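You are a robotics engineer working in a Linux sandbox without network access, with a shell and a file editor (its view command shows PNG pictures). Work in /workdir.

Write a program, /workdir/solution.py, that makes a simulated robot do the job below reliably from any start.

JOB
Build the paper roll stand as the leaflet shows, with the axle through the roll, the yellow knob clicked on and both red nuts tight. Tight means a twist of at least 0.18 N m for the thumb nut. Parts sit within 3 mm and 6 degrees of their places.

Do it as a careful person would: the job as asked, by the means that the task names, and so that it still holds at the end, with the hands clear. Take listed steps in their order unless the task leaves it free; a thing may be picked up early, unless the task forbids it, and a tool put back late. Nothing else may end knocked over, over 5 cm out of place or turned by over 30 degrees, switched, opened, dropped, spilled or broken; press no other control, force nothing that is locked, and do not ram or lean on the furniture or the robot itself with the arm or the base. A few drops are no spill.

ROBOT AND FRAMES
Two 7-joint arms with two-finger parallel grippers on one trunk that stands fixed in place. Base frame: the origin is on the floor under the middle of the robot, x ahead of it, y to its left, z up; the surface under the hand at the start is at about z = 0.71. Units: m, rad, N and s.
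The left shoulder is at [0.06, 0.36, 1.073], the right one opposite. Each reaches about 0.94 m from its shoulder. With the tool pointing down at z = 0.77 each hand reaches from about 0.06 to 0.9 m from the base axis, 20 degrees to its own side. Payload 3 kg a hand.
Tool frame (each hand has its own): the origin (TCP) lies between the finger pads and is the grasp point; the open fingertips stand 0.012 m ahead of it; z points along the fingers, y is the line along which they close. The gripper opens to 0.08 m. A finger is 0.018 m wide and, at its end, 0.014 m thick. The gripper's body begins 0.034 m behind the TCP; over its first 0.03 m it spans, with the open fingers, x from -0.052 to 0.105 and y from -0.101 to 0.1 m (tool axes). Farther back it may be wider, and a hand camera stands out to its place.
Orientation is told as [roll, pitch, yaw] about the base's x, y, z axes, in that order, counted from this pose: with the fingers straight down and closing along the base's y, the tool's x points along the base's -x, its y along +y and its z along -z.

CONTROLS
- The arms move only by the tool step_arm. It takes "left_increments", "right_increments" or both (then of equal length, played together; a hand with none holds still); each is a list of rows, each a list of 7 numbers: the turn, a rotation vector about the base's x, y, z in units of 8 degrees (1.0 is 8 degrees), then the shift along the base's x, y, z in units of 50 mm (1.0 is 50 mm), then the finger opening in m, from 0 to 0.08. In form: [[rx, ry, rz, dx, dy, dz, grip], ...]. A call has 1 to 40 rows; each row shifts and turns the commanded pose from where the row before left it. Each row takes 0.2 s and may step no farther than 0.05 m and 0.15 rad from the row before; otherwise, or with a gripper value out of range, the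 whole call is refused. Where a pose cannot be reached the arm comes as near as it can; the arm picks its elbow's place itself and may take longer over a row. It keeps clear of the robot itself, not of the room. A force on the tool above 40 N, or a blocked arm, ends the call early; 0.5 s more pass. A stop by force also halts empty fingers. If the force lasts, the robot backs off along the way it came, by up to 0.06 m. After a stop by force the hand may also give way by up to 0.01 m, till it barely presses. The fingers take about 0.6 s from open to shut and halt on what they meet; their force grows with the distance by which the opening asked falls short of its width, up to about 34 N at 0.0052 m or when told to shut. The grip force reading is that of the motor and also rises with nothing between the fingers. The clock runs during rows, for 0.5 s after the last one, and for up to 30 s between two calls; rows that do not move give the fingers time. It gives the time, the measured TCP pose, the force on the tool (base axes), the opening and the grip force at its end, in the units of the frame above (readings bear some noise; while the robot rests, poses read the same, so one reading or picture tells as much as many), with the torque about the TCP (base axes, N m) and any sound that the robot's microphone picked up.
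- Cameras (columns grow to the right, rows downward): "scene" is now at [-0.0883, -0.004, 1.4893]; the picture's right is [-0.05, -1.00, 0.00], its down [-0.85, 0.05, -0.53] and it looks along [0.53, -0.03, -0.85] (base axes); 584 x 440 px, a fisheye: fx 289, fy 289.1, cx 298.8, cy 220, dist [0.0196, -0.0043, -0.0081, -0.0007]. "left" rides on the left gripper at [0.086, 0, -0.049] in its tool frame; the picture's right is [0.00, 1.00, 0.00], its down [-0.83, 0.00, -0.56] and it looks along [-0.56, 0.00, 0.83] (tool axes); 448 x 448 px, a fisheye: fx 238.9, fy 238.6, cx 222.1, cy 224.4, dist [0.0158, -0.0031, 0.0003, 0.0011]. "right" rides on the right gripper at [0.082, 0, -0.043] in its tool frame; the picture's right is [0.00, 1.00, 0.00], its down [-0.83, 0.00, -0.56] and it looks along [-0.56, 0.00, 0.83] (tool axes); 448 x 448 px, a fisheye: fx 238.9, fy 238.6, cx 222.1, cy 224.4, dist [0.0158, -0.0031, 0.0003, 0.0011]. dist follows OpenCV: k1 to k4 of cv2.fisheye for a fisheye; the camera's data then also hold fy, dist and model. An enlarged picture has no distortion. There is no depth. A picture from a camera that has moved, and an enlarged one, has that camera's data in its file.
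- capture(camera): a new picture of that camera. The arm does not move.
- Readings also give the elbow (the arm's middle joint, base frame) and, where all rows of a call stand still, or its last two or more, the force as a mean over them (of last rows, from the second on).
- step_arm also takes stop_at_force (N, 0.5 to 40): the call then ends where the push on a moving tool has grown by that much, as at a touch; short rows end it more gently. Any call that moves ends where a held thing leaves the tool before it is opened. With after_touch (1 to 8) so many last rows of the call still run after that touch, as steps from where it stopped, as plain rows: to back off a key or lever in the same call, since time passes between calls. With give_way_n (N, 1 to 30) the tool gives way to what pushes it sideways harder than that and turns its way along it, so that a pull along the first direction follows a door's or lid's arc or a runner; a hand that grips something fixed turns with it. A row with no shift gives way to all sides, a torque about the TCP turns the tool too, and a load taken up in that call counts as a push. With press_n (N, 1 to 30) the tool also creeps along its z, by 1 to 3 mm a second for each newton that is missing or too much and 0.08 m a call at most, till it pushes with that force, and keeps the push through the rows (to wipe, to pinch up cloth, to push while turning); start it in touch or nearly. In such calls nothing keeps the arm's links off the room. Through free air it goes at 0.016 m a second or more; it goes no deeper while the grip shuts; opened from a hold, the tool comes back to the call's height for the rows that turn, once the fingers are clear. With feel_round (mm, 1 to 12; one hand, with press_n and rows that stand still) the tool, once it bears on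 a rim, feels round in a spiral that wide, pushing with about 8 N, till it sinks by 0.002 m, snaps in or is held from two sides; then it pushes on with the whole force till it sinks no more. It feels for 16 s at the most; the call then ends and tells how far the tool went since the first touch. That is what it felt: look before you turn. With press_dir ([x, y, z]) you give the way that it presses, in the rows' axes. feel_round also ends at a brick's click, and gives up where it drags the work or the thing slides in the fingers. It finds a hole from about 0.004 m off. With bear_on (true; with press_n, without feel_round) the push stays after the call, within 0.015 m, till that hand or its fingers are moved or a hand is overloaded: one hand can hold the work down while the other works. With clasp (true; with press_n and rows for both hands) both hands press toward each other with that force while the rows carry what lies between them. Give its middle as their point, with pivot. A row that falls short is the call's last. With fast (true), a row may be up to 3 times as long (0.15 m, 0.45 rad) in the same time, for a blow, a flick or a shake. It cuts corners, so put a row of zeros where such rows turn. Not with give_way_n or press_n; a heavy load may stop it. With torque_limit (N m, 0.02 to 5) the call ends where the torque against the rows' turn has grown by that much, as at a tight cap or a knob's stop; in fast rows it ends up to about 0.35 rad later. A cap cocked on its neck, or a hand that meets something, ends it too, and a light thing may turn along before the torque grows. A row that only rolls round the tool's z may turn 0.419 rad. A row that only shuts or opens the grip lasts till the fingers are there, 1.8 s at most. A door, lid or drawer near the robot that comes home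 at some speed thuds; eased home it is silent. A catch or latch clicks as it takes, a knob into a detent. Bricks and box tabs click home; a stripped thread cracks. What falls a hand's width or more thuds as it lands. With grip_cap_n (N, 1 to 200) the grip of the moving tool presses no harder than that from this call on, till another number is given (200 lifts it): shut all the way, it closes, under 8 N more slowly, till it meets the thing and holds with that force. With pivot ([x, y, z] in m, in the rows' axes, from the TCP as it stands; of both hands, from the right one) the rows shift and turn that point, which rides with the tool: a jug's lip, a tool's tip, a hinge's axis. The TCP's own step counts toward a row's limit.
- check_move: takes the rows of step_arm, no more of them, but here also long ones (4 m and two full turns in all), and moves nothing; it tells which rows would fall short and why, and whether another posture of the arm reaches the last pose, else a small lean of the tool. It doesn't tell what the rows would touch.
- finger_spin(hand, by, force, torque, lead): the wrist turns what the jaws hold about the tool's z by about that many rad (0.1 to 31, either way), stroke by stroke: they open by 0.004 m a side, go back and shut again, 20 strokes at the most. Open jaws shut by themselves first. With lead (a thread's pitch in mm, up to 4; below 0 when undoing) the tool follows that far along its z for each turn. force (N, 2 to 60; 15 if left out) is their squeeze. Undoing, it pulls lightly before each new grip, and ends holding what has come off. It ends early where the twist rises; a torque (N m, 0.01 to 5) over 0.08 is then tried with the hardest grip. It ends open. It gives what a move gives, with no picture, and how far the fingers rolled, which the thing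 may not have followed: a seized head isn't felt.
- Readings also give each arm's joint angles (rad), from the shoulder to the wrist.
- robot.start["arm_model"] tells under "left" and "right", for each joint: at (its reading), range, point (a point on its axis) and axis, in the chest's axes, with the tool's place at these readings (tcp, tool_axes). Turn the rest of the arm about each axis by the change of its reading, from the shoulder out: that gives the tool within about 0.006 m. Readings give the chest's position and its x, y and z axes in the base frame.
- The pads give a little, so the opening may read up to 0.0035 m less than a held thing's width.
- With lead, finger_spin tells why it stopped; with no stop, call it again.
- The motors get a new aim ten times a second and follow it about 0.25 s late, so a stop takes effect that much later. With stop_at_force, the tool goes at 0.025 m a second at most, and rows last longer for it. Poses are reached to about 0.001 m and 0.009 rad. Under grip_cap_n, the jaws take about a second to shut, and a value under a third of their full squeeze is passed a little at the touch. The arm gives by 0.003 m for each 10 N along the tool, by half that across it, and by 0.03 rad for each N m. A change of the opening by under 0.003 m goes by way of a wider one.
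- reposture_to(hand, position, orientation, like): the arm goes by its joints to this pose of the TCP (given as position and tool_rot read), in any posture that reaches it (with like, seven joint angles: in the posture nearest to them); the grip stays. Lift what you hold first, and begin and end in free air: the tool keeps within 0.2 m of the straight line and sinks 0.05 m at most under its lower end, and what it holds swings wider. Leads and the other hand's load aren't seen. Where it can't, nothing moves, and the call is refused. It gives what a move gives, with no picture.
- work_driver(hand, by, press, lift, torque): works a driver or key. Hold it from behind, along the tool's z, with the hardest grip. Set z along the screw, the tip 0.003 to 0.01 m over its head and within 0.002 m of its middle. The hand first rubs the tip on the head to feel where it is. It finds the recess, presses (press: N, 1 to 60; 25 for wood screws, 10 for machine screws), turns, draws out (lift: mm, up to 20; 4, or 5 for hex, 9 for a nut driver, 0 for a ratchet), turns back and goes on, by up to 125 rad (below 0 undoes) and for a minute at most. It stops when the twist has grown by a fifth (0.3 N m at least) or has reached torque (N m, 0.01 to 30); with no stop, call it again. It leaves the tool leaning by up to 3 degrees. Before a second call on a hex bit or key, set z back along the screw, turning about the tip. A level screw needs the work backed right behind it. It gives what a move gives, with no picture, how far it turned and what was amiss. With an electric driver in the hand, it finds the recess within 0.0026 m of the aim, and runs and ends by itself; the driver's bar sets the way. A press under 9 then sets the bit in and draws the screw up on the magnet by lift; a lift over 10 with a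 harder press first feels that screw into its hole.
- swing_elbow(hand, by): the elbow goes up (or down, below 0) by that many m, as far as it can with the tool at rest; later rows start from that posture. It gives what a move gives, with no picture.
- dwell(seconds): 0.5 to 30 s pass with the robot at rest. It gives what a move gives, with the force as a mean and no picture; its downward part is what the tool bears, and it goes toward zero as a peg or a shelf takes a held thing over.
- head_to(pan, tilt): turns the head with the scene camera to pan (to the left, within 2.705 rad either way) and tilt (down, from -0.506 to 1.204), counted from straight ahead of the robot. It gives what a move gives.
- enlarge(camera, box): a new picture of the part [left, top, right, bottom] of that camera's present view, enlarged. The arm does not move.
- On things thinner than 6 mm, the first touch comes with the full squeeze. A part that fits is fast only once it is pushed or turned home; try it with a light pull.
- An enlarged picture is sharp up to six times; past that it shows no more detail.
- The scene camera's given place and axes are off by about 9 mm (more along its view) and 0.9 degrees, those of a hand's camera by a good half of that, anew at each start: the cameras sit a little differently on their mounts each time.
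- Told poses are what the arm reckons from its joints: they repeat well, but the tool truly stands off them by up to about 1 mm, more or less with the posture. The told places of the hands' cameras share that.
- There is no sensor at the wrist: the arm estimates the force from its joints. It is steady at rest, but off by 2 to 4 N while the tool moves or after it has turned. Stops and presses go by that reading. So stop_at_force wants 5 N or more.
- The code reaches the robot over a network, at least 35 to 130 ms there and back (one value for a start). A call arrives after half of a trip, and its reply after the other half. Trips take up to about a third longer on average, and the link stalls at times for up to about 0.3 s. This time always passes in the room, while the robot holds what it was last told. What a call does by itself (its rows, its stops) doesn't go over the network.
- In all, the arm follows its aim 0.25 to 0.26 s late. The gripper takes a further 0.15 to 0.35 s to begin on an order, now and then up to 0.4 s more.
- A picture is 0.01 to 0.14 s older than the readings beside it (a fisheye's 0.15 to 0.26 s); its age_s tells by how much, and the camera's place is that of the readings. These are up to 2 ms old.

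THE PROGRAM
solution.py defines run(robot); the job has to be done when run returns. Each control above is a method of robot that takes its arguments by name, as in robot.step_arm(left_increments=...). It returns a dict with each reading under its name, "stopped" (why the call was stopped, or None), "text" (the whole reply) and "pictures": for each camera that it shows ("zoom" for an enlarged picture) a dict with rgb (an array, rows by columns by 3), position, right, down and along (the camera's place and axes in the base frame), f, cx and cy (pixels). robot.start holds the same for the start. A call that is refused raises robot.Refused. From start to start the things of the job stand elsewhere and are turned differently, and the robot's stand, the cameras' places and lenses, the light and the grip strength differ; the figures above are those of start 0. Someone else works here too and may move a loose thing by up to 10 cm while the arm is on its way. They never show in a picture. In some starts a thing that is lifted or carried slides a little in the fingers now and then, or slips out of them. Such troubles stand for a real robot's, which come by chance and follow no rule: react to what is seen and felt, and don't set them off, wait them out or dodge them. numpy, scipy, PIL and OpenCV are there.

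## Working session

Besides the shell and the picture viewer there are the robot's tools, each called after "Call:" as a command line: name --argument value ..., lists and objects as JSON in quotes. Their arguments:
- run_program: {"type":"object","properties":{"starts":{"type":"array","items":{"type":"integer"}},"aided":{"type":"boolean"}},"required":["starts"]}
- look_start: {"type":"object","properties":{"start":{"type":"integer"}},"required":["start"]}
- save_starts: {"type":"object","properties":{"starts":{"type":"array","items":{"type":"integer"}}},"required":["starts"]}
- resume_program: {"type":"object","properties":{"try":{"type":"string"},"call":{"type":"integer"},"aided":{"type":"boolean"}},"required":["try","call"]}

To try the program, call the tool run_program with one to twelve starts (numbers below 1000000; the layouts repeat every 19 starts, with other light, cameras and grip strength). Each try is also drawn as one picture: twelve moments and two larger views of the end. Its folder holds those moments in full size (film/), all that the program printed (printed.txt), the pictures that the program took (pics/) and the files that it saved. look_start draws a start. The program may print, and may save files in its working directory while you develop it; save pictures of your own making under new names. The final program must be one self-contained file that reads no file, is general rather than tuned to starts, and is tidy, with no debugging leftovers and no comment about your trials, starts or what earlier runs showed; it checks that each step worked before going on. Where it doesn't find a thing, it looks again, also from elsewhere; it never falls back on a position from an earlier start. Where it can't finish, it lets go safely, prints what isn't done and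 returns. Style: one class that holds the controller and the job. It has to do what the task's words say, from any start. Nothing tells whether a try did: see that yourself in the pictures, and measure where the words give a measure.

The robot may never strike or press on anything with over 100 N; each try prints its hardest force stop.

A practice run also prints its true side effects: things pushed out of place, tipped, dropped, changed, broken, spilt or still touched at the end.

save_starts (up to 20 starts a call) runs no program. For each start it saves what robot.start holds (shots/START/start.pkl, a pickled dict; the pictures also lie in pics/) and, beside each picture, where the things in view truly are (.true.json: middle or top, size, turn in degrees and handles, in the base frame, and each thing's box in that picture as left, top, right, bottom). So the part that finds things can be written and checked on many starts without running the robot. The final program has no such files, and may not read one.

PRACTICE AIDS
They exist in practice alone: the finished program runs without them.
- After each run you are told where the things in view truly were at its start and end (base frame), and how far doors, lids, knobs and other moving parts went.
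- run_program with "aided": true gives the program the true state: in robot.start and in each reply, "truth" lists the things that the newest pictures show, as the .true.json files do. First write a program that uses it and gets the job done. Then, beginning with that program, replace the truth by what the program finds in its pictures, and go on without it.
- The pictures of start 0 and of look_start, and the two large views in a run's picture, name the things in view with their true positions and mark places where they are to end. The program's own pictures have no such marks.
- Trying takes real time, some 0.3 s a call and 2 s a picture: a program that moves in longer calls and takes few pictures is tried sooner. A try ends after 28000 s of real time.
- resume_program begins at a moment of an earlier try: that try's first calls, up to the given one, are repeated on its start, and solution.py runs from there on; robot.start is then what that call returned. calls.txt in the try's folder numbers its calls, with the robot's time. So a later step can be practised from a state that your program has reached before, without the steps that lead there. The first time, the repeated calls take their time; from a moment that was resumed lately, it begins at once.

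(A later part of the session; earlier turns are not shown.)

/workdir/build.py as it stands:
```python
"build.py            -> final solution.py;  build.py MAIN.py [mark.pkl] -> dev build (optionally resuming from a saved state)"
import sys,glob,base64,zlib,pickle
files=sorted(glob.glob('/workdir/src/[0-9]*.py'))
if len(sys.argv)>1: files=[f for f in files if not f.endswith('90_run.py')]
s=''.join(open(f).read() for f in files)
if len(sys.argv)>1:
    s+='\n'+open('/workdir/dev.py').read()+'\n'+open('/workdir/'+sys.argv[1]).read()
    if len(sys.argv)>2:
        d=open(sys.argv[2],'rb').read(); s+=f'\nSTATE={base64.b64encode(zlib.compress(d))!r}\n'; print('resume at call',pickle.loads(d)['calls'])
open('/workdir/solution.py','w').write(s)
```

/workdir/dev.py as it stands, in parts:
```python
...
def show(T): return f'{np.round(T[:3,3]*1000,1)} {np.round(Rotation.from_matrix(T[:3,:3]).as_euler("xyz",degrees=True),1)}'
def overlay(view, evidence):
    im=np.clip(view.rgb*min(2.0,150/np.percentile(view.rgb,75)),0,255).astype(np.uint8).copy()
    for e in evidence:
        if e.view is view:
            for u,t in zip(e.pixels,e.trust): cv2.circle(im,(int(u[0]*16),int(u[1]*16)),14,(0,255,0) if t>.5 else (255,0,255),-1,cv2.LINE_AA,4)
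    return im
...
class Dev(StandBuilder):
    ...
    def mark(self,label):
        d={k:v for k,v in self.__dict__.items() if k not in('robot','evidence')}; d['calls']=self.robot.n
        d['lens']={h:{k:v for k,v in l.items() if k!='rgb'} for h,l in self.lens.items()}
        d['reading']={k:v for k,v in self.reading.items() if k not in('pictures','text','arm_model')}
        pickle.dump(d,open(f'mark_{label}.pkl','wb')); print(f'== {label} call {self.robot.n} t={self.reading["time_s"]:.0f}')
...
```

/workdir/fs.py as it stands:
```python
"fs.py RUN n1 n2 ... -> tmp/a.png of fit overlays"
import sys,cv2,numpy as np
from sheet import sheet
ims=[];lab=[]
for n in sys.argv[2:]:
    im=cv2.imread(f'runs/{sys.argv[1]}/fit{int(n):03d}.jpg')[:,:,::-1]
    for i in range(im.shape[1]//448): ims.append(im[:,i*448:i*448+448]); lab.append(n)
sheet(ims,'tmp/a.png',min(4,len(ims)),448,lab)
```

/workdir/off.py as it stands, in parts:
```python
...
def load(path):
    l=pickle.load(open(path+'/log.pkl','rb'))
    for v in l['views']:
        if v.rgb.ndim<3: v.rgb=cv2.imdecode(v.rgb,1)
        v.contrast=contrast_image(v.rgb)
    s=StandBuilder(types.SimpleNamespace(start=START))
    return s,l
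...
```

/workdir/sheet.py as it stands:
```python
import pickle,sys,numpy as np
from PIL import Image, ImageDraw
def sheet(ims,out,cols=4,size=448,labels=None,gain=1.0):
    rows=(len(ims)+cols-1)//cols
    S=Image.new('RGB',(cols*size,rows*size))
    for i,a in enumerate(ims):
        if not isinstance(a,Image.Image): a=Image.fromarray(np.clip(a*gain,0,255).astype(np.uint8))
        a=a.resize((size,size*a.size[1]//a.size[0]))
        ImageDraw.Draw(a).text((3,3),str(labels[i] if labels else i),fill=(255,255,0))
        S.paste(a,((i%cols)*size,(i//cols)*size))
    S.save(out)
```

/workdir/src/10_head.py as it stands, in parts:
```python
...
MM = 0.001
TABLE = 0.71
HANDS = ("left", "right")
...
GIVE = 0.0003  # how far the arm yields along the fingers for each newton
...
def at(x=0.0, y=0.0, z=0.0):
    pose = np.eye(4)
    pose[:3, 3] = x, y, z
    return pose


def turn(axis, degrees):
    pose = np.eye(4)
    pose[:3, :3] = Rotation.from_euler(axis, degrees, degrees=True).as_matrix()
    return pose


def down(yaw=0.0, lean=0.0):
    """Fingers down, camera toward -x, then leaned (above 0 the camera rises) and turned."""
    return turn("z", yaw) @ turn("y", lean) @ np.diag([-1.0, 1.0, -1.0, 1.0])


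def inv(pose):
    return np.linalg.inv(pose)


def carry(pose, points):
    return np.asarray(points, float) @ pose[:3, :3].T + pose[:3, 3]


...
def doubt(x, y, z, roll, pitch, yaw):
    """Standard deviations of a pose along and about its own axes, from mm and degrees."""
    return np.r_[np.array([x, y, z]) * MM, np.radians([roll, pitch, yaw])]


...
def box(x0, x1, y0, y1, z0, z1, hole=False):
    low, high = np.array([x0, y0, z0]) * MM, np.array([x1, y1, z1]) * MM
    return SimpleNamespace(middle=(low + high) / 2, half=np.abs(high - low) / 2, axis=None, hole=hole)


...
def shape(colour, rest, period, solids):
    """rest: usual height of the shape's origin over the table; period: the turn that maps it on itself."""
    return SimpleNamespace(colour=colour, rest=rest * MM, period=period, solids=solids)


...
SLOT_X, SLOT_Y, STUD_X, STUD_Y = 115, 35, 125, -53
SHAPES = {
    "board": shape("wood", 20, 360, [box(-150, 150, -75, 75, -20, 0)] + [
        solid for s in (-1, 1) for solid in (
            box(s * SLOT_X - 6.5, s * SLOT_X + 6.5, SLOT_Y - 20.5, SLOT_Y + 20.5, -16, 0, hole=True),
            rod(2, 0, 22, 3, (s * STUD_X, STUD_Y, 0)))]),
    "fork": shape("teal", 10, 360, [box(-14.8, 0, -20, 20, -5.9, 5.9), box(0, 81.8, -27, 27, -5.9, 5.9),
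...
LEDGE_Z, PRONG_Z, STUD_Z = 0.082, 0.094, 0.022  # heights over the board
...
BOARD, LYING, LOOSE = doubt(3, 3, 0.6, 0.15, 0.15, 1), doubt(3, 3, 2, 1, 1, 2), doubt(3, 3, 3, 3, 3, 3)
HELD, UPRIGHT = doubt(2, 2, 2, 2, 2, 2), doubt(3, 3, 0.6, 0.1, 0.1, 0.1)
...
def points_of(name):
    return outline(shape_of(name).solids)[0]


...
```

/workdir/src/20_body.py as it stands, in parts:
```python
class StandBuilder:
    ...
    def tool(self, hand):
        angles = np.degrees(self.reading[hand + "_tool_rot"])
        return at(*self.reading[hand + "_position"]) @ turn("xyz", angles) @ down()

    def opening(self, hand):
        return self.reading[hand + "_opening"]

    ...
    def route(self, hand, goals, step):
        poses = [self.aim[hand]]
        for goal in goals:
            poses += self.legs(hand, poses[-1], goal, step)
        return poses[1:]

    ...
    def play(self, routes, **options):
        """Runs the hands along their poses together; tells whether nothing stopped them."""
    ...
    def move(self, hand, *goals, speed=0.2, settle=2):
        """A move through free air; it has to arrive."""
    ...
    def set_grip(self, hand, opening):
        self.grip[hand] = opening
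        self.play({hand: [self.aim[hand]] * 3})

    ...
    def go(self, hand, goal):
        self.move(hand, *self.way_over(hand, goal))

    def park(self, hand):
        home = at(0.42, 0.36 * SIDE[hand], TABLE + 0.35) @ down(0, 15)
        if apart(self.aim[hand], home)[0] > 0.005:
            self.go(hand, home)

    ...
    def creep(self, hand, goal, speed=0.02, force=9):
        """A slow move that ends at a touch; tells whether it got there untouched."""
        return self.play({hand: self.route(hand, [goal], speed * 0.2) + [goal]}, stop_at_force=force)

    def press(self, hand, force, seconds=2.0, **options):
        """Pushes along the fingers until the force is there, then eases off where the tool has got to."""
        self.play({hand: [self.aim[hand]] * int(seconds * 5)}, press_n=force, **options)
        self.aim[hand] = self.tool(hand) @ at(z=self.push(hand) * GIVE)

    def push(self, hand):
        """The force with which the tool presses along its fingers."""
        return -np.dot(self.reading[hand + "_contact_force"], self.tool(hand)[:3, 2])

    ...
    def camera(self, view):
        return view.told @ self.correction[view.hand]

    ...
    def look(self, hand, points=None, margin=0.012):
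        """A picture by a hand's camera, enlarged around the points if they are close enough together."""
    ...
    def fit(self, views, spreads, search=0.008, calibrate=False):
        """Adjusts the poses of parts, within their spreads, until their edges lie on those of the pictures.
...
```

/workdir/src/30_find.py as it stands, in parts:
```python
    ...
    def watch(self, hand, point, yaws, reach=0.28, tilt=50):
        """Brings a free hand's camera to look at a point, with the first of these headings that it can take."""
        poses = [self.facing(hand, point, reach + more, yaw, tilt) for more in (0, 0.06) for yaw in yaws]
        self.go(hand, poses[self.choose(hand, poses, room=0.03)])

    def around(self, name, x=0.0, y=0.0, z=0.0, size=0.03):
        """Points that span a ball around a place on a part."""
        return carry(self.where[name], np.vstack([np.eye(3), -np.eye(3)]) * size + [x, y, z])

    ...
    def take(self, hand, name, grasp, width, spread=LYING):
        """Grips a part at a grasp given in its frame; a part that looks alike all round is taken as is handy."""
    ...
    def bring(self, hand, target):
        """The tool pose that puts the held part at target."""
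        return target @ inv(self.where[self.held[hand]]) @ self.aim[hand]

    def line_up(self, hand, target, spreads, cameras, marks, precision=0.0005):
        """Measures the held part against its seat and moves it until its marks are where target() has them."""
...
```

Call:
resume_program --try "015_start0" --call 240

```text
start 0: the program ran to its end; ended at 430 s after 45 calls; force stops 0; side effects: none; picture: runs/016_start0/film.png
truly, at the start (base frame, m): roll stand board middle [0.476, -0.011, 0.731], turned -7.0 degrees; forked side piece middle [0.452, -0.285, 0.72], turned -62.0 degrees; forked side piece middle [0.441, -0.374, 0.72], turned -62.0 degrees; wooden axle middle [0.359, 0.353, 0.729], turned 179.0 degrees; drawing paper roll middle [0.427, 0.353, 0.742], turned 179.0 degrees; pen ledge middle [0.556, 0.392, 0.729], turned 95.0 degrees; paper clamp bar middle [0.309, 0.355, 0.726], turned -91.0 degrees; thumb nut middle [0.34, -0.158, 0.718], turned 0.0 degrees; thumb nut middle [0.489, -0.214, 0.718], turned -143.0 degrees; axle knob middle [0.421, -0.204, 0.72], turned 9.0 degrees; pine green marker cap middle [0.737, -0.291, 0.826], turned -74.0 degrees; small black parts tray middle [0.408, -0.324, 0.715], turned -99.0 degrees; emerald green marker cap middle [0.683, -0.147, 0.716], turned -77.0 degrees; salmon marker cap middle [0.749, -0.28, 0.829], turned -101.0 degrees; rose pink marker cap middle [0.697, -0.139, 0.716], turned -79.0 degrees; yellow marker cap middle [0.762, -0.272, 0.825], turned -96.0 degrees
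truly, at the end (base frame, m): roll stand board middle [0.455, -0.011, 0.731], turned -87.0 degrees; forked side piece middle [0.496, -0.125, 0.769], turned 93.0 degrees; forked side piece middle [0.485, 0.105, 0.769], turned 92.0 degrees; wooden axle middle [0.49, -0.005, 0.775], turned 3.0 degrees; drawing paper roll middle [0.49, -0.011, 0.771], turned -177.0 degrees; pen ledge middle [0.491, -0.01, 0.82], turned -87.0 degrees; paper clamp bar middle [0.403, -0.014, 0.735], turned -87.0 degrees; thumb nut middle [0.34, -0.158, 0.718], turned 0.0 degrees; thumb nut middle [0.489, -0.214, 0.718], turned -143.0 degrees; axle knob middle [0.496, -0.143, 0.775], turned -177.0 degrees; small black parts tray middle [0.409, -0.324, 0.715], turned -99.0 degrees; emerald green marker cap middle [0.683, -0.147, 0.716], turned -77.0 degrees; rose pink marker cap middle [0.697, -0.139, 0.716], turned -79.0 degrees; emerald green marker middle [0.695, -0.201, 0.716], turned -79.0 degrees; large black parts tray middle [0.434, 0.353, 0.719], turned -91.0 degrees; rose pink marker middle [0.708, -0.193, 0.716], turned -77.0 degrees
 fit 1 #245 v[0] bar 0.91 [-0.2 -1.  -0.6] [-0.   0.6  0. ]
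 fit 2 #247 v[1] bar 0.91 [0.4 0.4 0.4] [-0.  -0.2  0. ]
 #249 t=392 step_arm {'stop_at_force': 9} l [310.8 490.5 738.4] F[-0.7 -1.8  0.8] T[ 0.18 -0.09  0.07] o39.8 
 fit 3 #256 v[2, 3] bar 0.89 [-0.  -0.1 -2.6] [ 1.7 -0.8  0.3] | board 0.87 [ 1.2 -1.4 -1.3] [0.2 0.  0.1]
== bar1 call 258 t=404
 fit 4 #260 v[4, 5] bar 0.89 [-0.2  0.3  0.2] [0.9 0.2 0. ] | board 0.79 [-0.  -0.1 -1.1] [-0.  -0.   0.1]
   miss [[-0.54  0.45 -4.62]]
 fit 5 #263 v[6, 7] bar 0.89 [-0.1  0.   0. ] [0.2 0.1 0.1] | board 0.84 [-0.   0.4 -0.3] [-0.  0.  0.]
   miss [[-0.98 -0.1   0.99]]
 fit 6 #266 v[8, 9] bar 0.89 [-0.1  0.1  0. ] [ 0.1 -0.  -0. ] | board 0.83 [-0.  -0.3 -0.1] [-0.  0.  0.]
   miss [[-0.18 -0.23  0.36]]
 #267 t=410 step_arm {'stop_at_force': 6} l [394.6 120.9 774. ] F[-0.3 -1.1  1.2] T[ 0.45 -0.12  0.12] o21.3 
 fit 7 #269 v[10, 11] bar 0.90 [ 0.5 -0.3 -0.2] [-0.8 -0.2  0. ] | board 0.82 [ 0.1  0.1 -0.6] [-0.   0.1 -0.3]
   miss [[2.11 0.31 0.58]]
 fit 8 #272 v[12, 13] bar 0.90 [-0.   0.1  0.2] [0.3 0.1 0. ] | board 0.83 [-0.2  0.1 -0.2] [-0.   0.   0.2]
   miss [[-1.1  -0.06 -0.23]]
 fit 9 #276 v[14, 15] bar 0.90 [0.1 0.8 0. ] [-0.2 -0.1  0.3] | board 0.82 [ 0.7 -0.3 -0.1] [-0.   0.  -0.6]
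   miss [[1.36 0.65 0.87]]
   miss [[ 0.34 -0.34 -0.1 ]]
 #278 t=418 step_arm {'stop_at_force': 6} l [397.  121.7 766.8] F[ 0.9 -0.1  0.1] T[0.19 0.   0.  ] o21.3 
 #279 t=420 step_arm {'stop_at_force': 6} l [396.8 121.2 752.4] F[-1.   1.5 -0.1] T[-0.16 -0.06  0.14] o21.3 
 fit 10 #283 v[16, 17] bar 0.83 [ 0.6  2.7 -1.6] [10.  -0.3  0.3] | board 0.83 [-0.5  0.8  0. ] [-0.1  0.1  0.6]
bar [  0.6 -51.1  -1.8] [10.1 -0.4 -0.3]
== bar call 285 t=430
```

```bash
cd /workdir && python3 fs.py 016_start0 2 3 6 9 10
```

```text
(no output)
```

View /workdir/tmp/a.png

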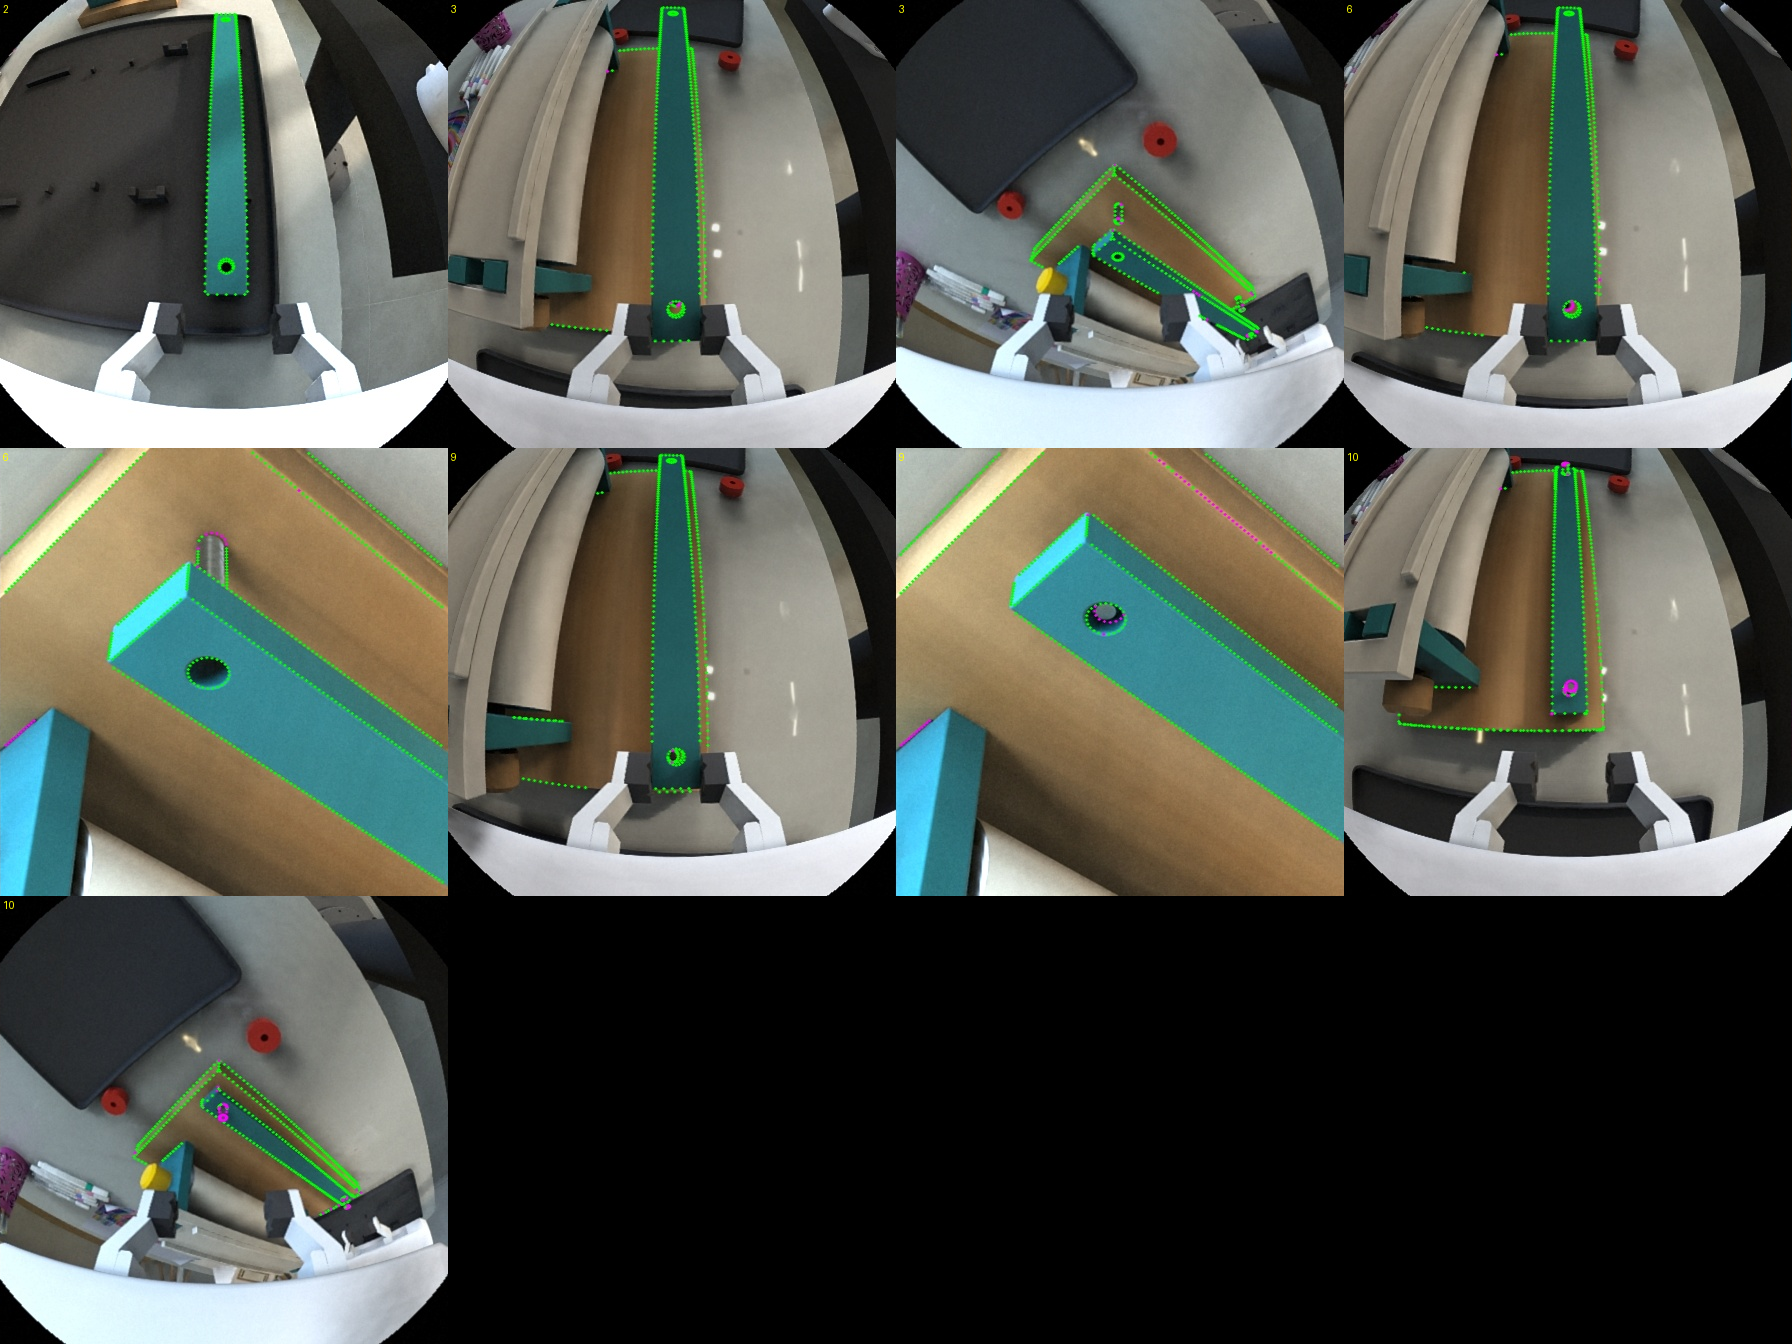

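```bash
cd /workdir
cat > t.py <<'EOF'
def main(s):
    for n in('nut1','nut2'): s.where[n]=at(*s.where[n][:2,3],TABLE)
    s.park('right')
    name='nut1'; h='right'
    s.take(h,name,at(z=0.016)@down(),0.0275,UPRIGHT)
    def target(z=STUD_Z+0.016,yaw=55): return s.where['board']@at(STUD_X*MM,STUD_Y*MM,z)@turn('z',90+yaw)
    s.go(h,s.bring(h,target()))
    s.line_up(h,target,{name:doubt(1,.5,.5,.1,.5,.1),'board':BOARD/2},{h:s.around('board',.125,-.053,.02,.045)},[[0,0,0]])
    s.mark('nut0')
    s.creep(h,at(z=-0.013)@s.aim[h])
    s.press(h,5,1.6)
    print(show(inv(s.where['board'])@s.where[name])); s.look(h,s.around(name))
    s.mark('nut1')
    for i in range(6):
        s.play({h:s.route(h,[s.aim[h]@turn('z',72)],0.03)+[s.aim[h]@turn('z',72)]*2},press_n=4)
        s.aim[h]=s.tool(h)@at(z=s.push(h)*GIVE)
        print(i,show(inv(s.where['board'])@s.tool(h)))
        s.set_grip(h,.036); s.move(h,s.aim[h]@turn('z',-72)); s.set_grip(h,0)
        s.look(h,s.around(name))
    s.mark('nut2')
EOF
python3 build.py t.py runs/016_start0/mark_bar.pkl
```

```text
resume at call 285
```

Call:
resume_program --try "016_start0" --call 285

```text
start 0: the program ran to its end; ended at 524 s after 55 calls; force stops 1, the hardest at 40 N; side effects: roll board is still touched; roll knob is still touched; picture: runs/017_start0/film.png
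truly, at the start (base frame, m): roll stand board middle [0.476, -0.011, 0.731], turned -7.0 degrees; forked side piece middle [0.452, -0.285, 0.72], turned -62.0 degrees; forked side piece middle [0.441, -0.374, 0.72], turned -62.0 degrees; wooden axle middle [0.359, 0.353, 0.729], turned 179.0 degrees; drawing paper roll middle [0.427, 0.353, 0.742], turned 179.0 degrees; pen ledge middle [0.556, 0.392, 0.729], turned 95.0 degrees; paper clamp bar middle [0.309, 0.355, 0.726], turned -91.0 degrees; thumb nut middle [0.34, -0.158, 0.718], turned 0.0 degrees; thumb nut middle [0.489, -0.214, 0.718], turned -143.0 degrees; axle knob middle [0.421, -0.204, 0.72], turned 9.0 degrees; pine green marker cap middle [0.737, -0.291, 0.826], turned -74.0 degrees; small black parts tray middle [0.408, -0.324, 0.715], turned -99.0 degrees; emerald green marker cap middle [0.683, -0.147, 0.716], turned -77.0 degrees; salmon marker cap middle [0.749, -0.28, 0.829], turned -101.0 degrees; rose pink marker cap middle [0.697, -0.139, 0.716], turned -79.0 degrees; yellow marker cap middle [0.762, -0.272, 0.825], turned -96.0 degrees
truly, at the end (base frame, m): roll stand board middle [0.458, 0.029, 0.731], turned -89.0 degrees; forked side piece middle [0.497, -0.084, 0.769], turned 91.0 degrees; forked side piece middle [0.491, 0.145, 0.769], turned 91.0 degrees; wooden axle middle [0.494, 0.037, 0.775], turned 1.0 degrees; drawing paper roll middle [0.493, 0.031, 0.771], turned -179.0 degrees; pen ledge middle [0.494, 0.031, 0.82], turned -89.0 degrees; paper clamp bar middle [0.406, 0.029, 0.735], turned -88.0 degrees; thumb nut middle [0.335, -0.134, 0.723], turned 68.0 degrees; thumb nut middle [0.489, -0.214, 0.718], turned -143.0 degrees; small black parts tray middle [0.409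, -0.324, 0.715], turned -99.0 degrees; emerald green marker cap middle [0.683, -0.147, 0.716], turned -77.0 degrees; rose pink marker cap middle [0.697, -0.139, 0.716], turned -79.0 degrees; emerald green marker middle [0.695, -0.201, 0.716], turned -79.0 degrees; peach marker cap middle [0.714, -0.158, 0.716], turned -77.0 degrees; rose pink marker middle [0.708, -0.193, 0.716], turned -77.0 degrees; cornflower blue marker cap middle [0.726, -0.153, 0.716], turned -142.0 degrees
 fit 1 #290 v[0] nut1 0.70 [ 1.2 -4.5 -1.1] [-0.  -0.1  0. ]
 fit 2 #293 v[1] nut1 0.71 [ 0.4 -0.1 -0.1] [-0. -0.  0.]
 #295 t=444 step_arm {'stop_at_force': 9} r [ 340.1 -158.2  725.3] F[ 1.4 -1.1 -0.4] T[0.15 0.13 0.02] o45.7 
 fit 3 #299 v[2] nut1 0.56 [ 4.3  0.2 -1.4] [-0.  -1.7  0. ] | board 0.81 [-1.   1.   0.1] [-0.   0.1 -0.2]
   miss [[-1.89 -2.66  1.67]]
 fit 4 #301 v[3] nut1 0.52 [-0.4  0.  -0.1] [0. 0. 0.] | board 0.81 [ 0.1 -0.3 -0. ] [ 0.  0. -0.]
   miss [[-0.57 -0.13 -0.03]]
== nut0 call 301 t=452
 #302 t=454 step_arm {'stop_at_force': 9} r [ 406.4 -143.1  773.3] F[-1.8 -0.1 -2.1] T[ 0.05 -0.23  0.04] o27.2 
 #303 t=456 step_arm {'press_n': 5} r [ 406.6 -142.6  767.1] F[-2.  -2.   4.5] T[ 0.16 -0.02  0.  ] o27.2 
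[125.2 -52.   19. ] [ -0.    0.1 145.3]
== nut1 call 304 t=456
 #305 t=460 step_arm {'press_n': 4} r [ 406.5 -141.9  767.1] F[-2.9  0.4  2.9] T[ 0.22 -0.2   0.06] o27.2 
0 [127.9 -54.1  37.2] [-178.5   -0.4 -106.9]
 #311 t=470 step_arm {'press_n': 4} r [ 406.7 -142.3  764.7] F[-2.1  0.1 -1.2] T[-0.04 -0.27  0.05] o1.5 stops so far: 1, the hardest at 40 N stopped in row 10 (right hand): the force on the tool passed its limit at 40 N (the readings are from after the stop); the commanded pose is now the measured one
1 [128.3 -53.9  34.8] [-179.1   -1.2  -78.6]
 #317 t=481 step_arm {'press_n': 4} r [ 403.5 -139.5  758.2] F[-7.5 -1.   2.4] T[ 0.21 -0.18  0.02] o0.0 stops so far: 1, the hardest at 40 N
2 [125.4 -57.   28.3] [-179.5   -1.5  -77.7]
 #323 t=492 step_arm {'press_n': 4} r [ 402.1 -137.5  752.8] F[-2.7  0.2  1.1] T[0.16 0.03 0.06] o0.0 stops so far: 1, the hardest at 40 N
3 [123.4 -58.3  22.9] [-179.7   -1.8  -77. ]
 #329 t=504 step_arm {'press_n': 4} r [ 400.1 -135.4  745.2] F[-7.  -3.5  5.8] T[ 0.25  0.02 -0.01] o0.0 stops so far: 1, the hardest at 40 N
4 [121.2 -60.2  15.3] [-180.    -2.3  -75.9]
 #335 t=516 step_arm {'press_n': 4} r [ 399.6 -132.5  743. ] F[-3.4  4.2  3.7] T[ 0.03 -0.14  0.09] o0.0 stops so far: 1, the hardest at 40 N
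5 [118.3 -60.6  13.1] [179.2  -2.5 -75. ]
== nut2 call 340 t=524
```

```bash
cd /workdir && python3 - <<'EOF'
import cv2,glob
from sheet import sheet
r='runs/017_start0/'
ims=[cv2.imread(r+f'fit{n:03d}.jpg')[:,:,::-1] for n in (1,2,3,4)]+[cv2.imread(f)[:,:,::-1] for f in sorted(glob.glob(r+'pics/*.png'))[2:6]]
sheet(ims,'tmp/a.png',4,448)
EOF
```

```text
(no output)
```

View /workdir/tmp/a.png

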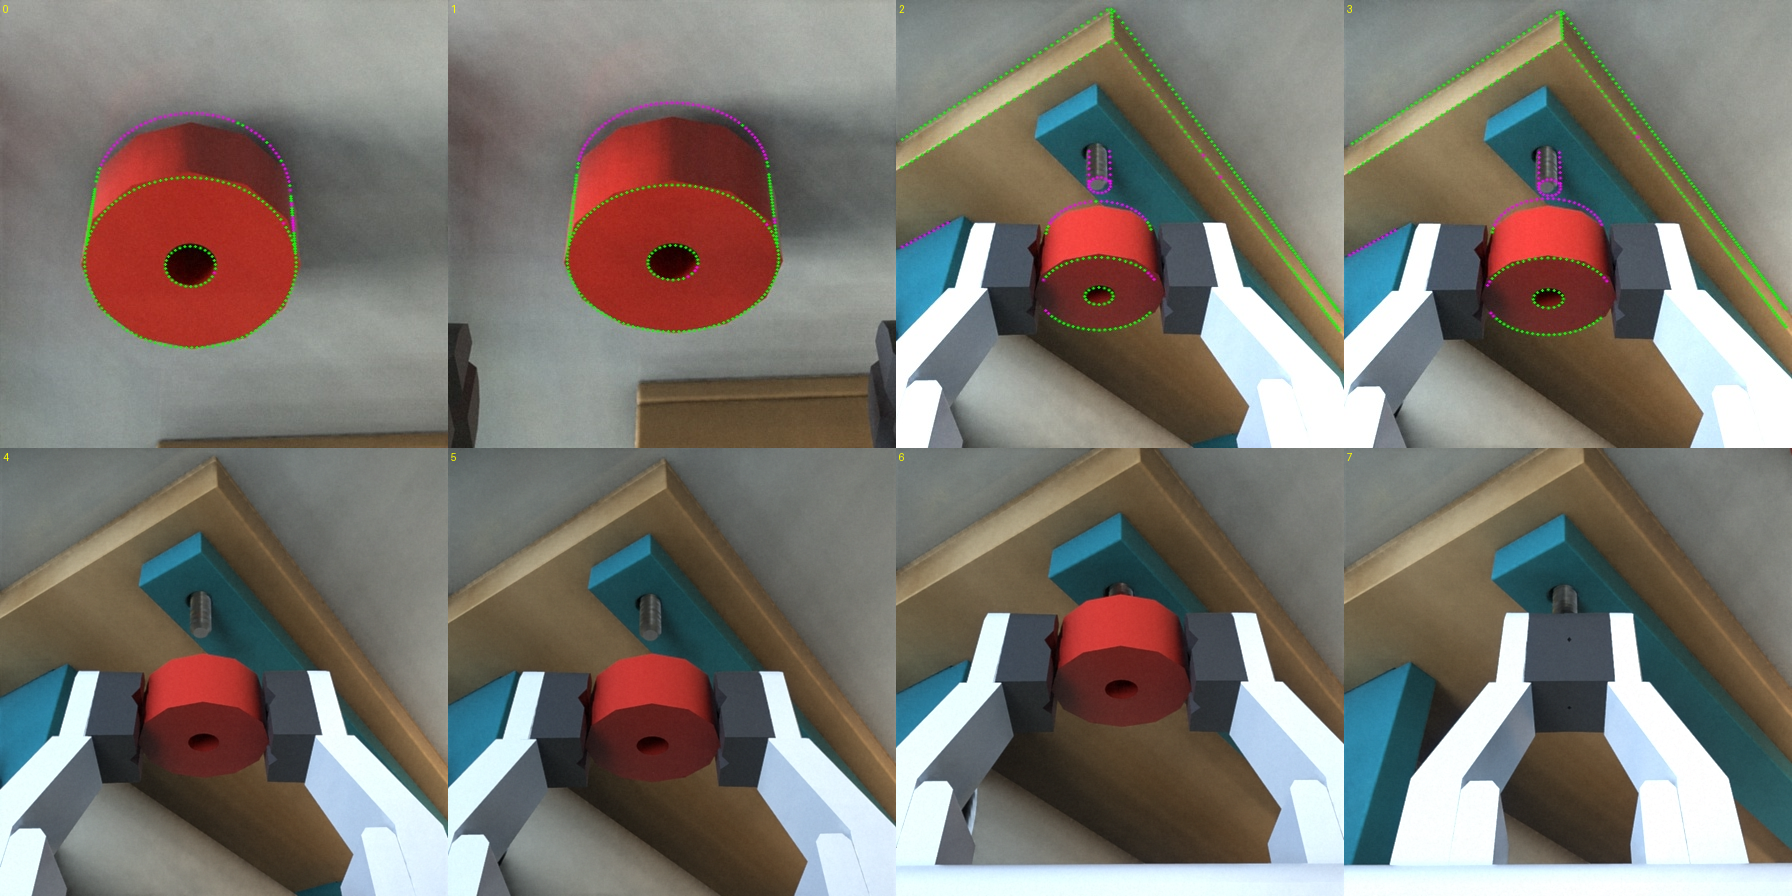

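```bash
cd /workdir && cat > t.py <<'EOF'
def main(s):
    s.park('right')
    for h in HANDS:
        for o in (0.0,0.02,0.05,0.08):
            s.set_grip(h,o); s.play({h:[s.aim[h]]*3})
            v=s.look(h,carry(s.tool(h),[[0,-o/2-.014,0],[0,o/2+.014,0]])); print(v.index,h,s.opening(h))
    h='right'
    p=np.array([.340,-.158,.718])
    for yaw,tilt,reach in((60,72,.17),(90,72,.17),(100,50,.16),(20,10,.14)):
        try:
            s.watch(h,p,[yaw],reach,tilt); v=s.look(h,p+np.eye(3)*.01); print(v.index,'nut',yaw,tilt)
        except RuntimeError as e: print(e)
    p=carry(s.where['board'],[.125,-.053,.016])
    for yaw,tilt,reach in((90,70,.17),(120,60,.17),(180,40,.16)):
        try:
            s.watch(h,p,[yaw],reach,tilt); v=s.look(h,p+np.array([[.02,.02,.01],[-.02,-.02,-.02]])); print(v.index,'stud',yaw,tilt)
        except RuntimeError as e: print(e)
EOF
python3 build.py t.py runs/016_start0/mark_bar.pkl
```

```text
resume at call 285
```

Call:
resume_program --try "016_start0" --call 285

```text
start 0: the program ran to its end; ended at 484 s after 47 calls; force stops 0; side effects: none; picture: runs/018_start0/film.png
truly, at the start (base frame, m): roll stand board middle [0.476, -0.011, 0.731], turned -7.0 degrees; forked side piece middle [0.452, -0.285, 0.72], turned -62.0 degrees; forked side piece middle [0.441, -0.374, 0.72], turned -62.0 degrees; wooden axle middle [0.359, 0.353, 0.729], turned 179.0 degrees; drawing paper roll middle [0.427, 0.353, 0.742], turned 179.0 degrees; pen ledge middle [0.556, 0.392, 0.729], turned 95.0 degrees; paper clamp bar middle [0.309, 0.355, 0.726], turned -91.0 degrees; thumb nut middle [0.34, -0.158, 0.718], turned 0.0 degrees; thumb nut middle [0.489, -0.214, 0.718], turned -143.0 degrees;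 axle knob middle [0.421, -0.204, 0.72], turned 9.0 degrees; pine green marker cap middle [0.737, -0.291, 0.826], turned -74.0 degrees; small black parts tray middle [0.408, -0.324, 0.715], turned -99.0 degrees; emerald green marker cap middle [0.683, -0.147, 0.716], turned -77.0 degrees; salmon marker cap middle [0.749, -0.28, 0.829], turned -101.0 degrees; rose pink marker cap middle [0.697, -0.139, 0.716], turned -79.0 degrees; yellow marker cap middle [0.762, -0.272, 0.825], turned -96.0 degrees
truly, at the end (base frame, m): roll stand board middle [0.455, -0.011, 0.731], turned -87.0 degrees; forked side piece middle [0.496, -0.125, 0.769], turned 93.0 degrees; forked side piece middle [0.485, 0.105, 0.769], turned 92.0 degrees; wooden axle middle [0.49, -0.005, 0.775], turned 3.0 degrees; drawing paper roll middle [0.49, -0.011, 0.771], turned -177.0 degrees; pen ledge middle [0.491, -0.01, 0.82], turned -87.0 degrees; paper clamp bar middle [0.403, -0.014, 0.735], turned -87.0 degrees; thumb nut middle [0.34, -0.158, 0.718], turned 0.0 degrees; thumb nut middle [0.489, -0.214, 0.718], turned -143.0 degrees; axle knob middle [0.496, -0.143, 0.775], turned -177.0 degrees; small black parts tray middle [0.409, -0.324, 0.715], turned -99.0 degrees; emerald green marker cap middle [0.683, -0.147, 0.716], turned -77.0 degrees; rose pink marker cap middle [0.697, -0.139, 0.716], turned -79.0 degrees; emerald green marker middle [0.695, -0.201, 0.716], turned -79.0 degrees; peach marker cap middle [0.714, -0.158, 0.716], turned -77.0 degrees; rose pink marker middle [0.708, -0.193, 0.716], turned -77.0 degrees
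0 left 0.0
1 left 0.02
2 left 0.05
3 left 0.08
4 right 0.0
5 right 0.02
6 right 0.05
7 right 0.08
the right hand has no way to get there
8 nut 90 72
9 nut 100 50
10 nut 20 10
11 stud 90 70
12 stud 120 60
13 stud 180 40
```

```bash
cd /workdir && python3 - <<'EOF'
exec(open('off.py').read())
s,l=load('runs/018_start0')
sheet([overlay(v,[]) for v in l['views']],'tmp/a.png',4,448)
print(l['corr'],l['mount'])
EOF
```

```text
{'left': array([[ 1.  ,  0.  , -0.01, -0.  ],
       [-0.  ,  1.  ,  0.  , -0.  ],
       [ 0.01, -0.  ,  1.  , -0.  ],
       [ 0.  ,  0.  ,  0.  ,  1.  ]]), 'right': array([[ 1.  , -0.  ,  0.01, -0.  ],
       [ 0.  ,  1.  , -0.01, -0.  ],
       [-0.01,  0.01,  1.  , -0.02],
       [ 0.  ,  0.  ,  0.  ,  1.  ]])} {'left': array([[-0.  , -0.83, -0.56,  0.09],
       [ 1.  , -0.  ,  0.  , -0.  ],
       [-0.  , -0.56,  0.83, -0.05],
       [ 0.  ,  0.  ,  0.  ,  1.  ]]), 'right': array([[-0.  , -0.83, -0.56,  0.08],
       [ 1.  , -0.  ,  0.  ,  0.  ],
       [-0.  , -0.56,  0.83, -0.04],
       [ 0.  ,  0.  ,  0.  ,  1.  ]])}
```

View /workdir/tmp/a.png

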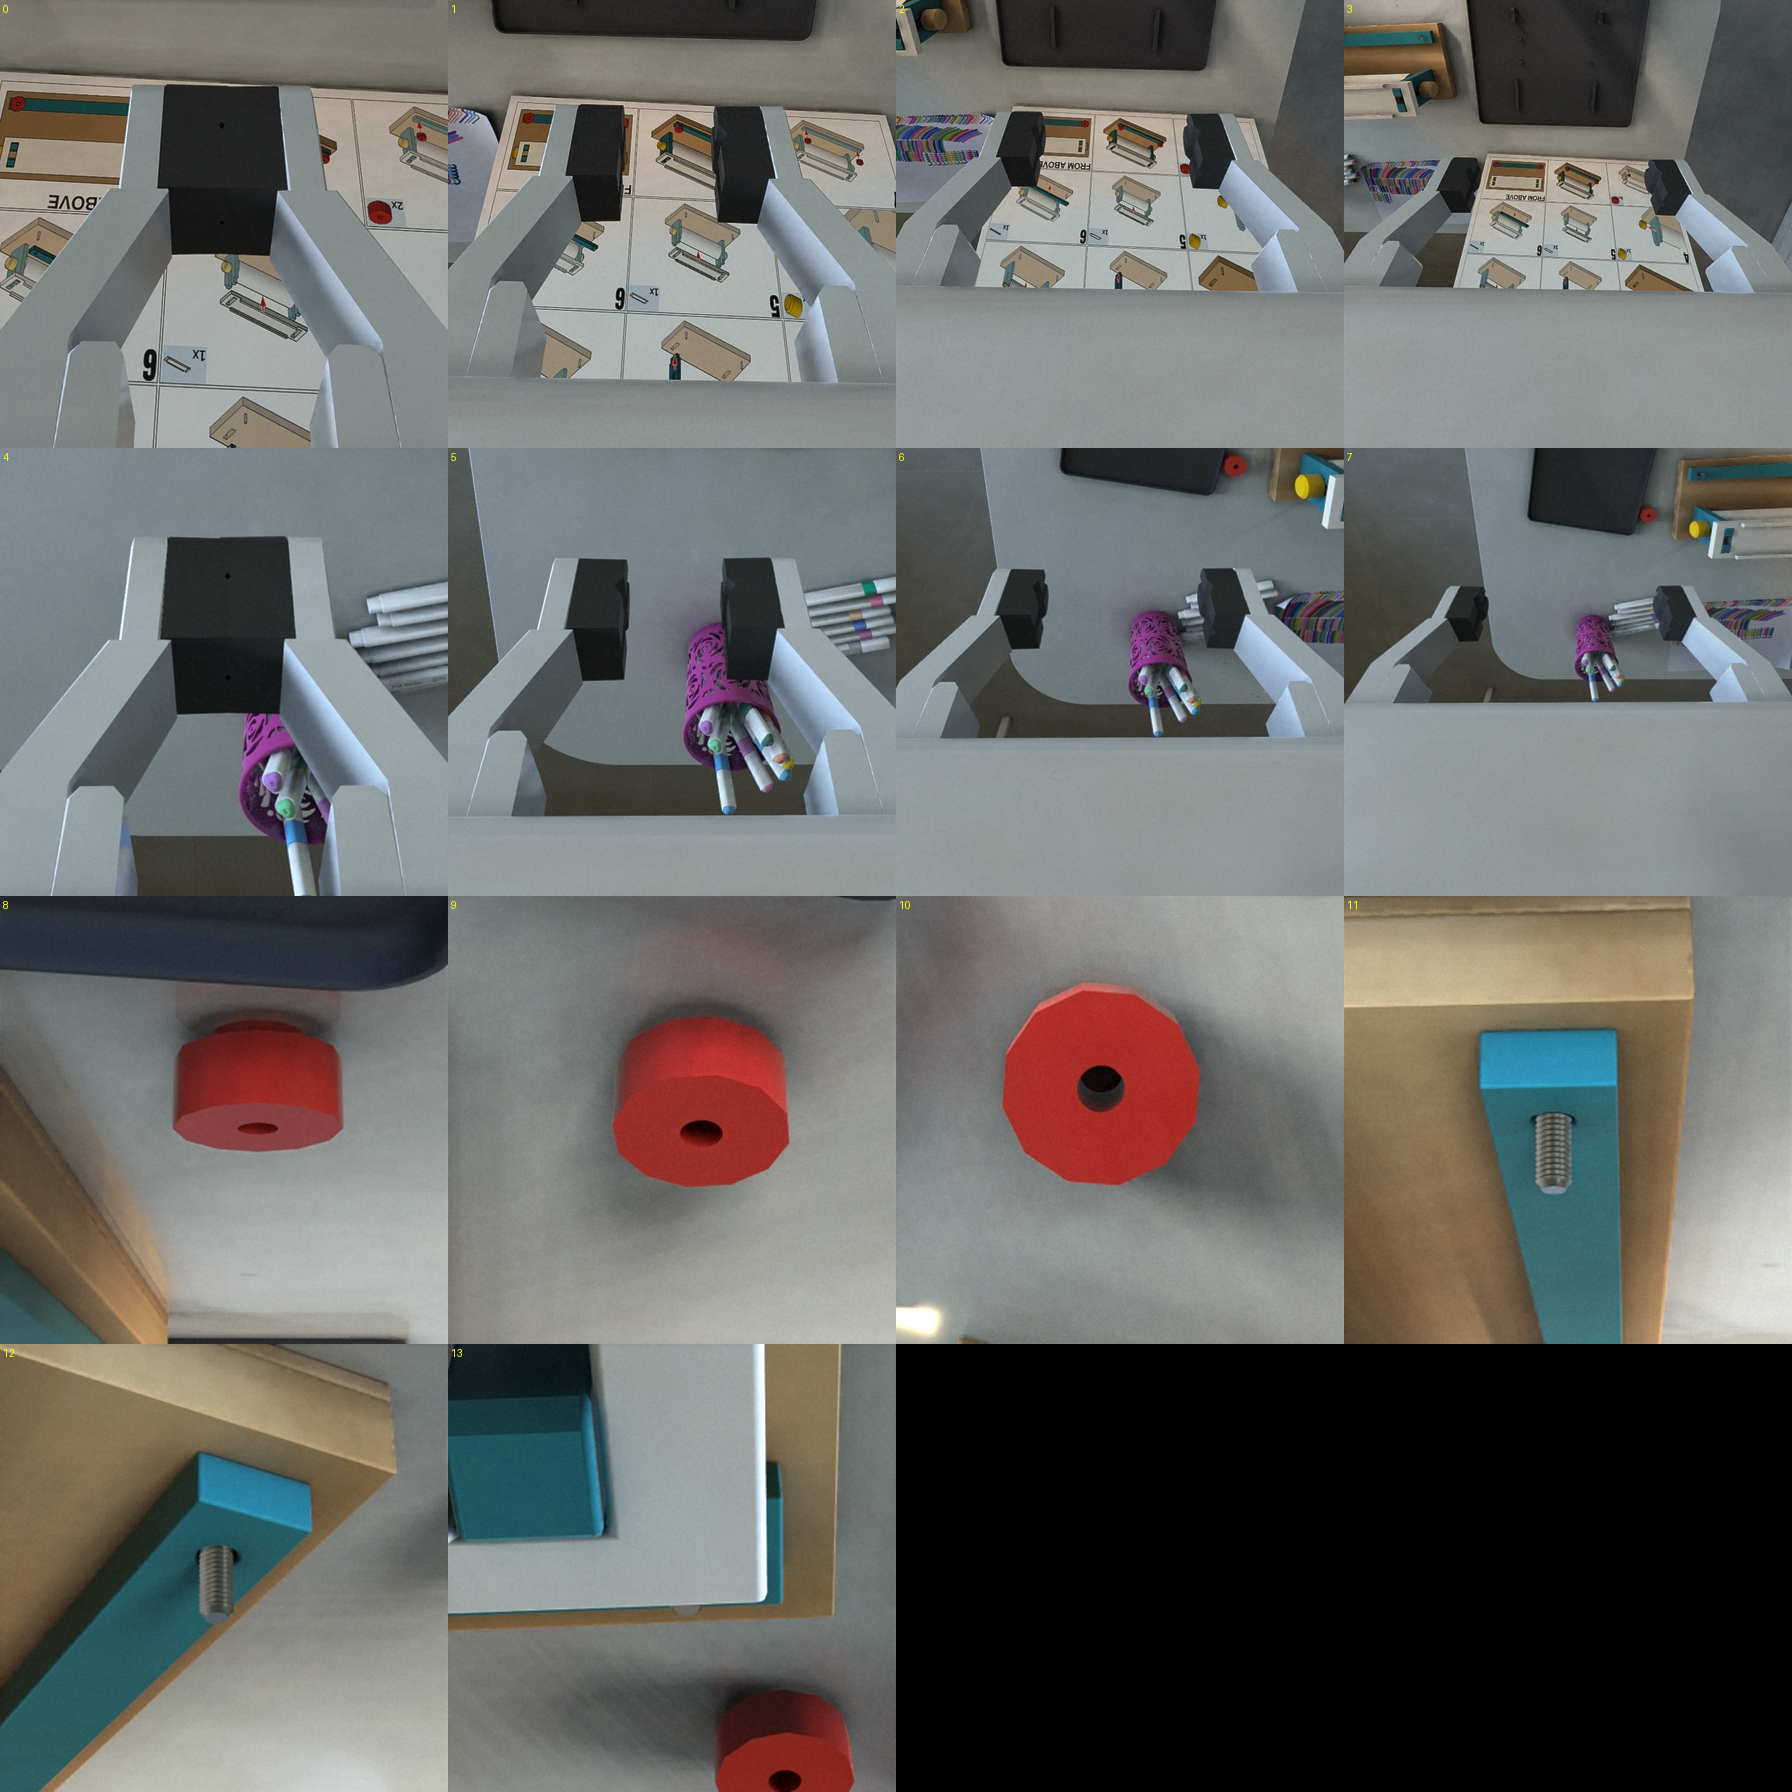

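```bash
cd /workdir && cat > o7.py <<'EOF'
exec(open('off.py').read())
s,l=load('runs/018_start0')
s.correction=dict(l['corr']); s.mount=l['mount']
for h in HANDS: print(h,'mount',show(l['mount'][h]),'corr',show(l['corr'][h]))
ims=[]
def pads(o,a=0.5,b=7.0,x=9,z0=-6,z1=12): return [box(-x,x,s_*(o+a),s_*(o+b),z0,z1) for s_ in(-1,1)]
for v,o in zip(l['views'][:8],[0,10,25,40]*2):
    SHAPES['pads']=shape('black',0,360,pads(o)); points_of.cache_clear()
    tool=[t for _,t,h in v.hands if h==v.hand][0]; v.hands=[]
    s.where={'pads':tool}
    q=s.fit([v],{'pads':doubt(3,3,3,.01,.01,.01)},0.004)
    cam=s.camera(v)
    d=s.where['pads'][:3,3]-tool[:3,3]
    print(v.hand,o,q,'tool',tool[:3,:3].T@d*1000,'cam',cam[:3,:3].T@d*1000)
    ims.append(overlay(v,s.evidence))
sheet(ims,'tmp/a.png',4,448)
EOF
python3 o7.py
```

```text
left mount [ 86.4  -0.8 -48.1] [-34.2   0.   90. ] corr [-1.2 -3.2 -3.9] [-0.1 -0.6 -0.2]
right mount [ 82.3   0.3 -43.1] [-34.2   0.   90. ] corr [ -0.3  -1.6 -19.4] [0.4 0.3 0.1]
left 0 {'pads': np.float64(0.6061447527334844)} tool [-2.74 -0.1   2.82] cam [-0.07  0.68  3.87]
left 10 {'pads': np.float64(0.6491519661791036)} tool [-3.31 -0.09  3.45] cam [-0.04  0.79  4.71]
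left 25 {'pads': np.float64(0.5525480014557977)} tool [ 4.1  -0.71 -0.43] cam [-0.73 -3.15 -2.65]
left 40 {'pads': np.float64(0.5672500870051793)} tool [1.95 0.2  0.66] cam [ 0.2  -1.98 -0.55]
right 0 {'pads': np.float64(0.5992235204704328)} tool [0.17 0.4  2.  ] cam [ 0.39 -1.26  1.57]
right 10 {'pads': np.float64(0.60040736074443)} tool [-5.12  0.48  3.89] cam [0.45 2.08 6.09]
right 25 {'pads': np.float64(0.4893843065009677)} tool [ 5.78  0.38 -0.67] cam [ 0.39 -4.43 -3.78]
right 40 {'pads': np.float64(0.5366984275261795)} tool [0.95 0.45 1.55] cam [ 0.44 -1.65  0.77]
```

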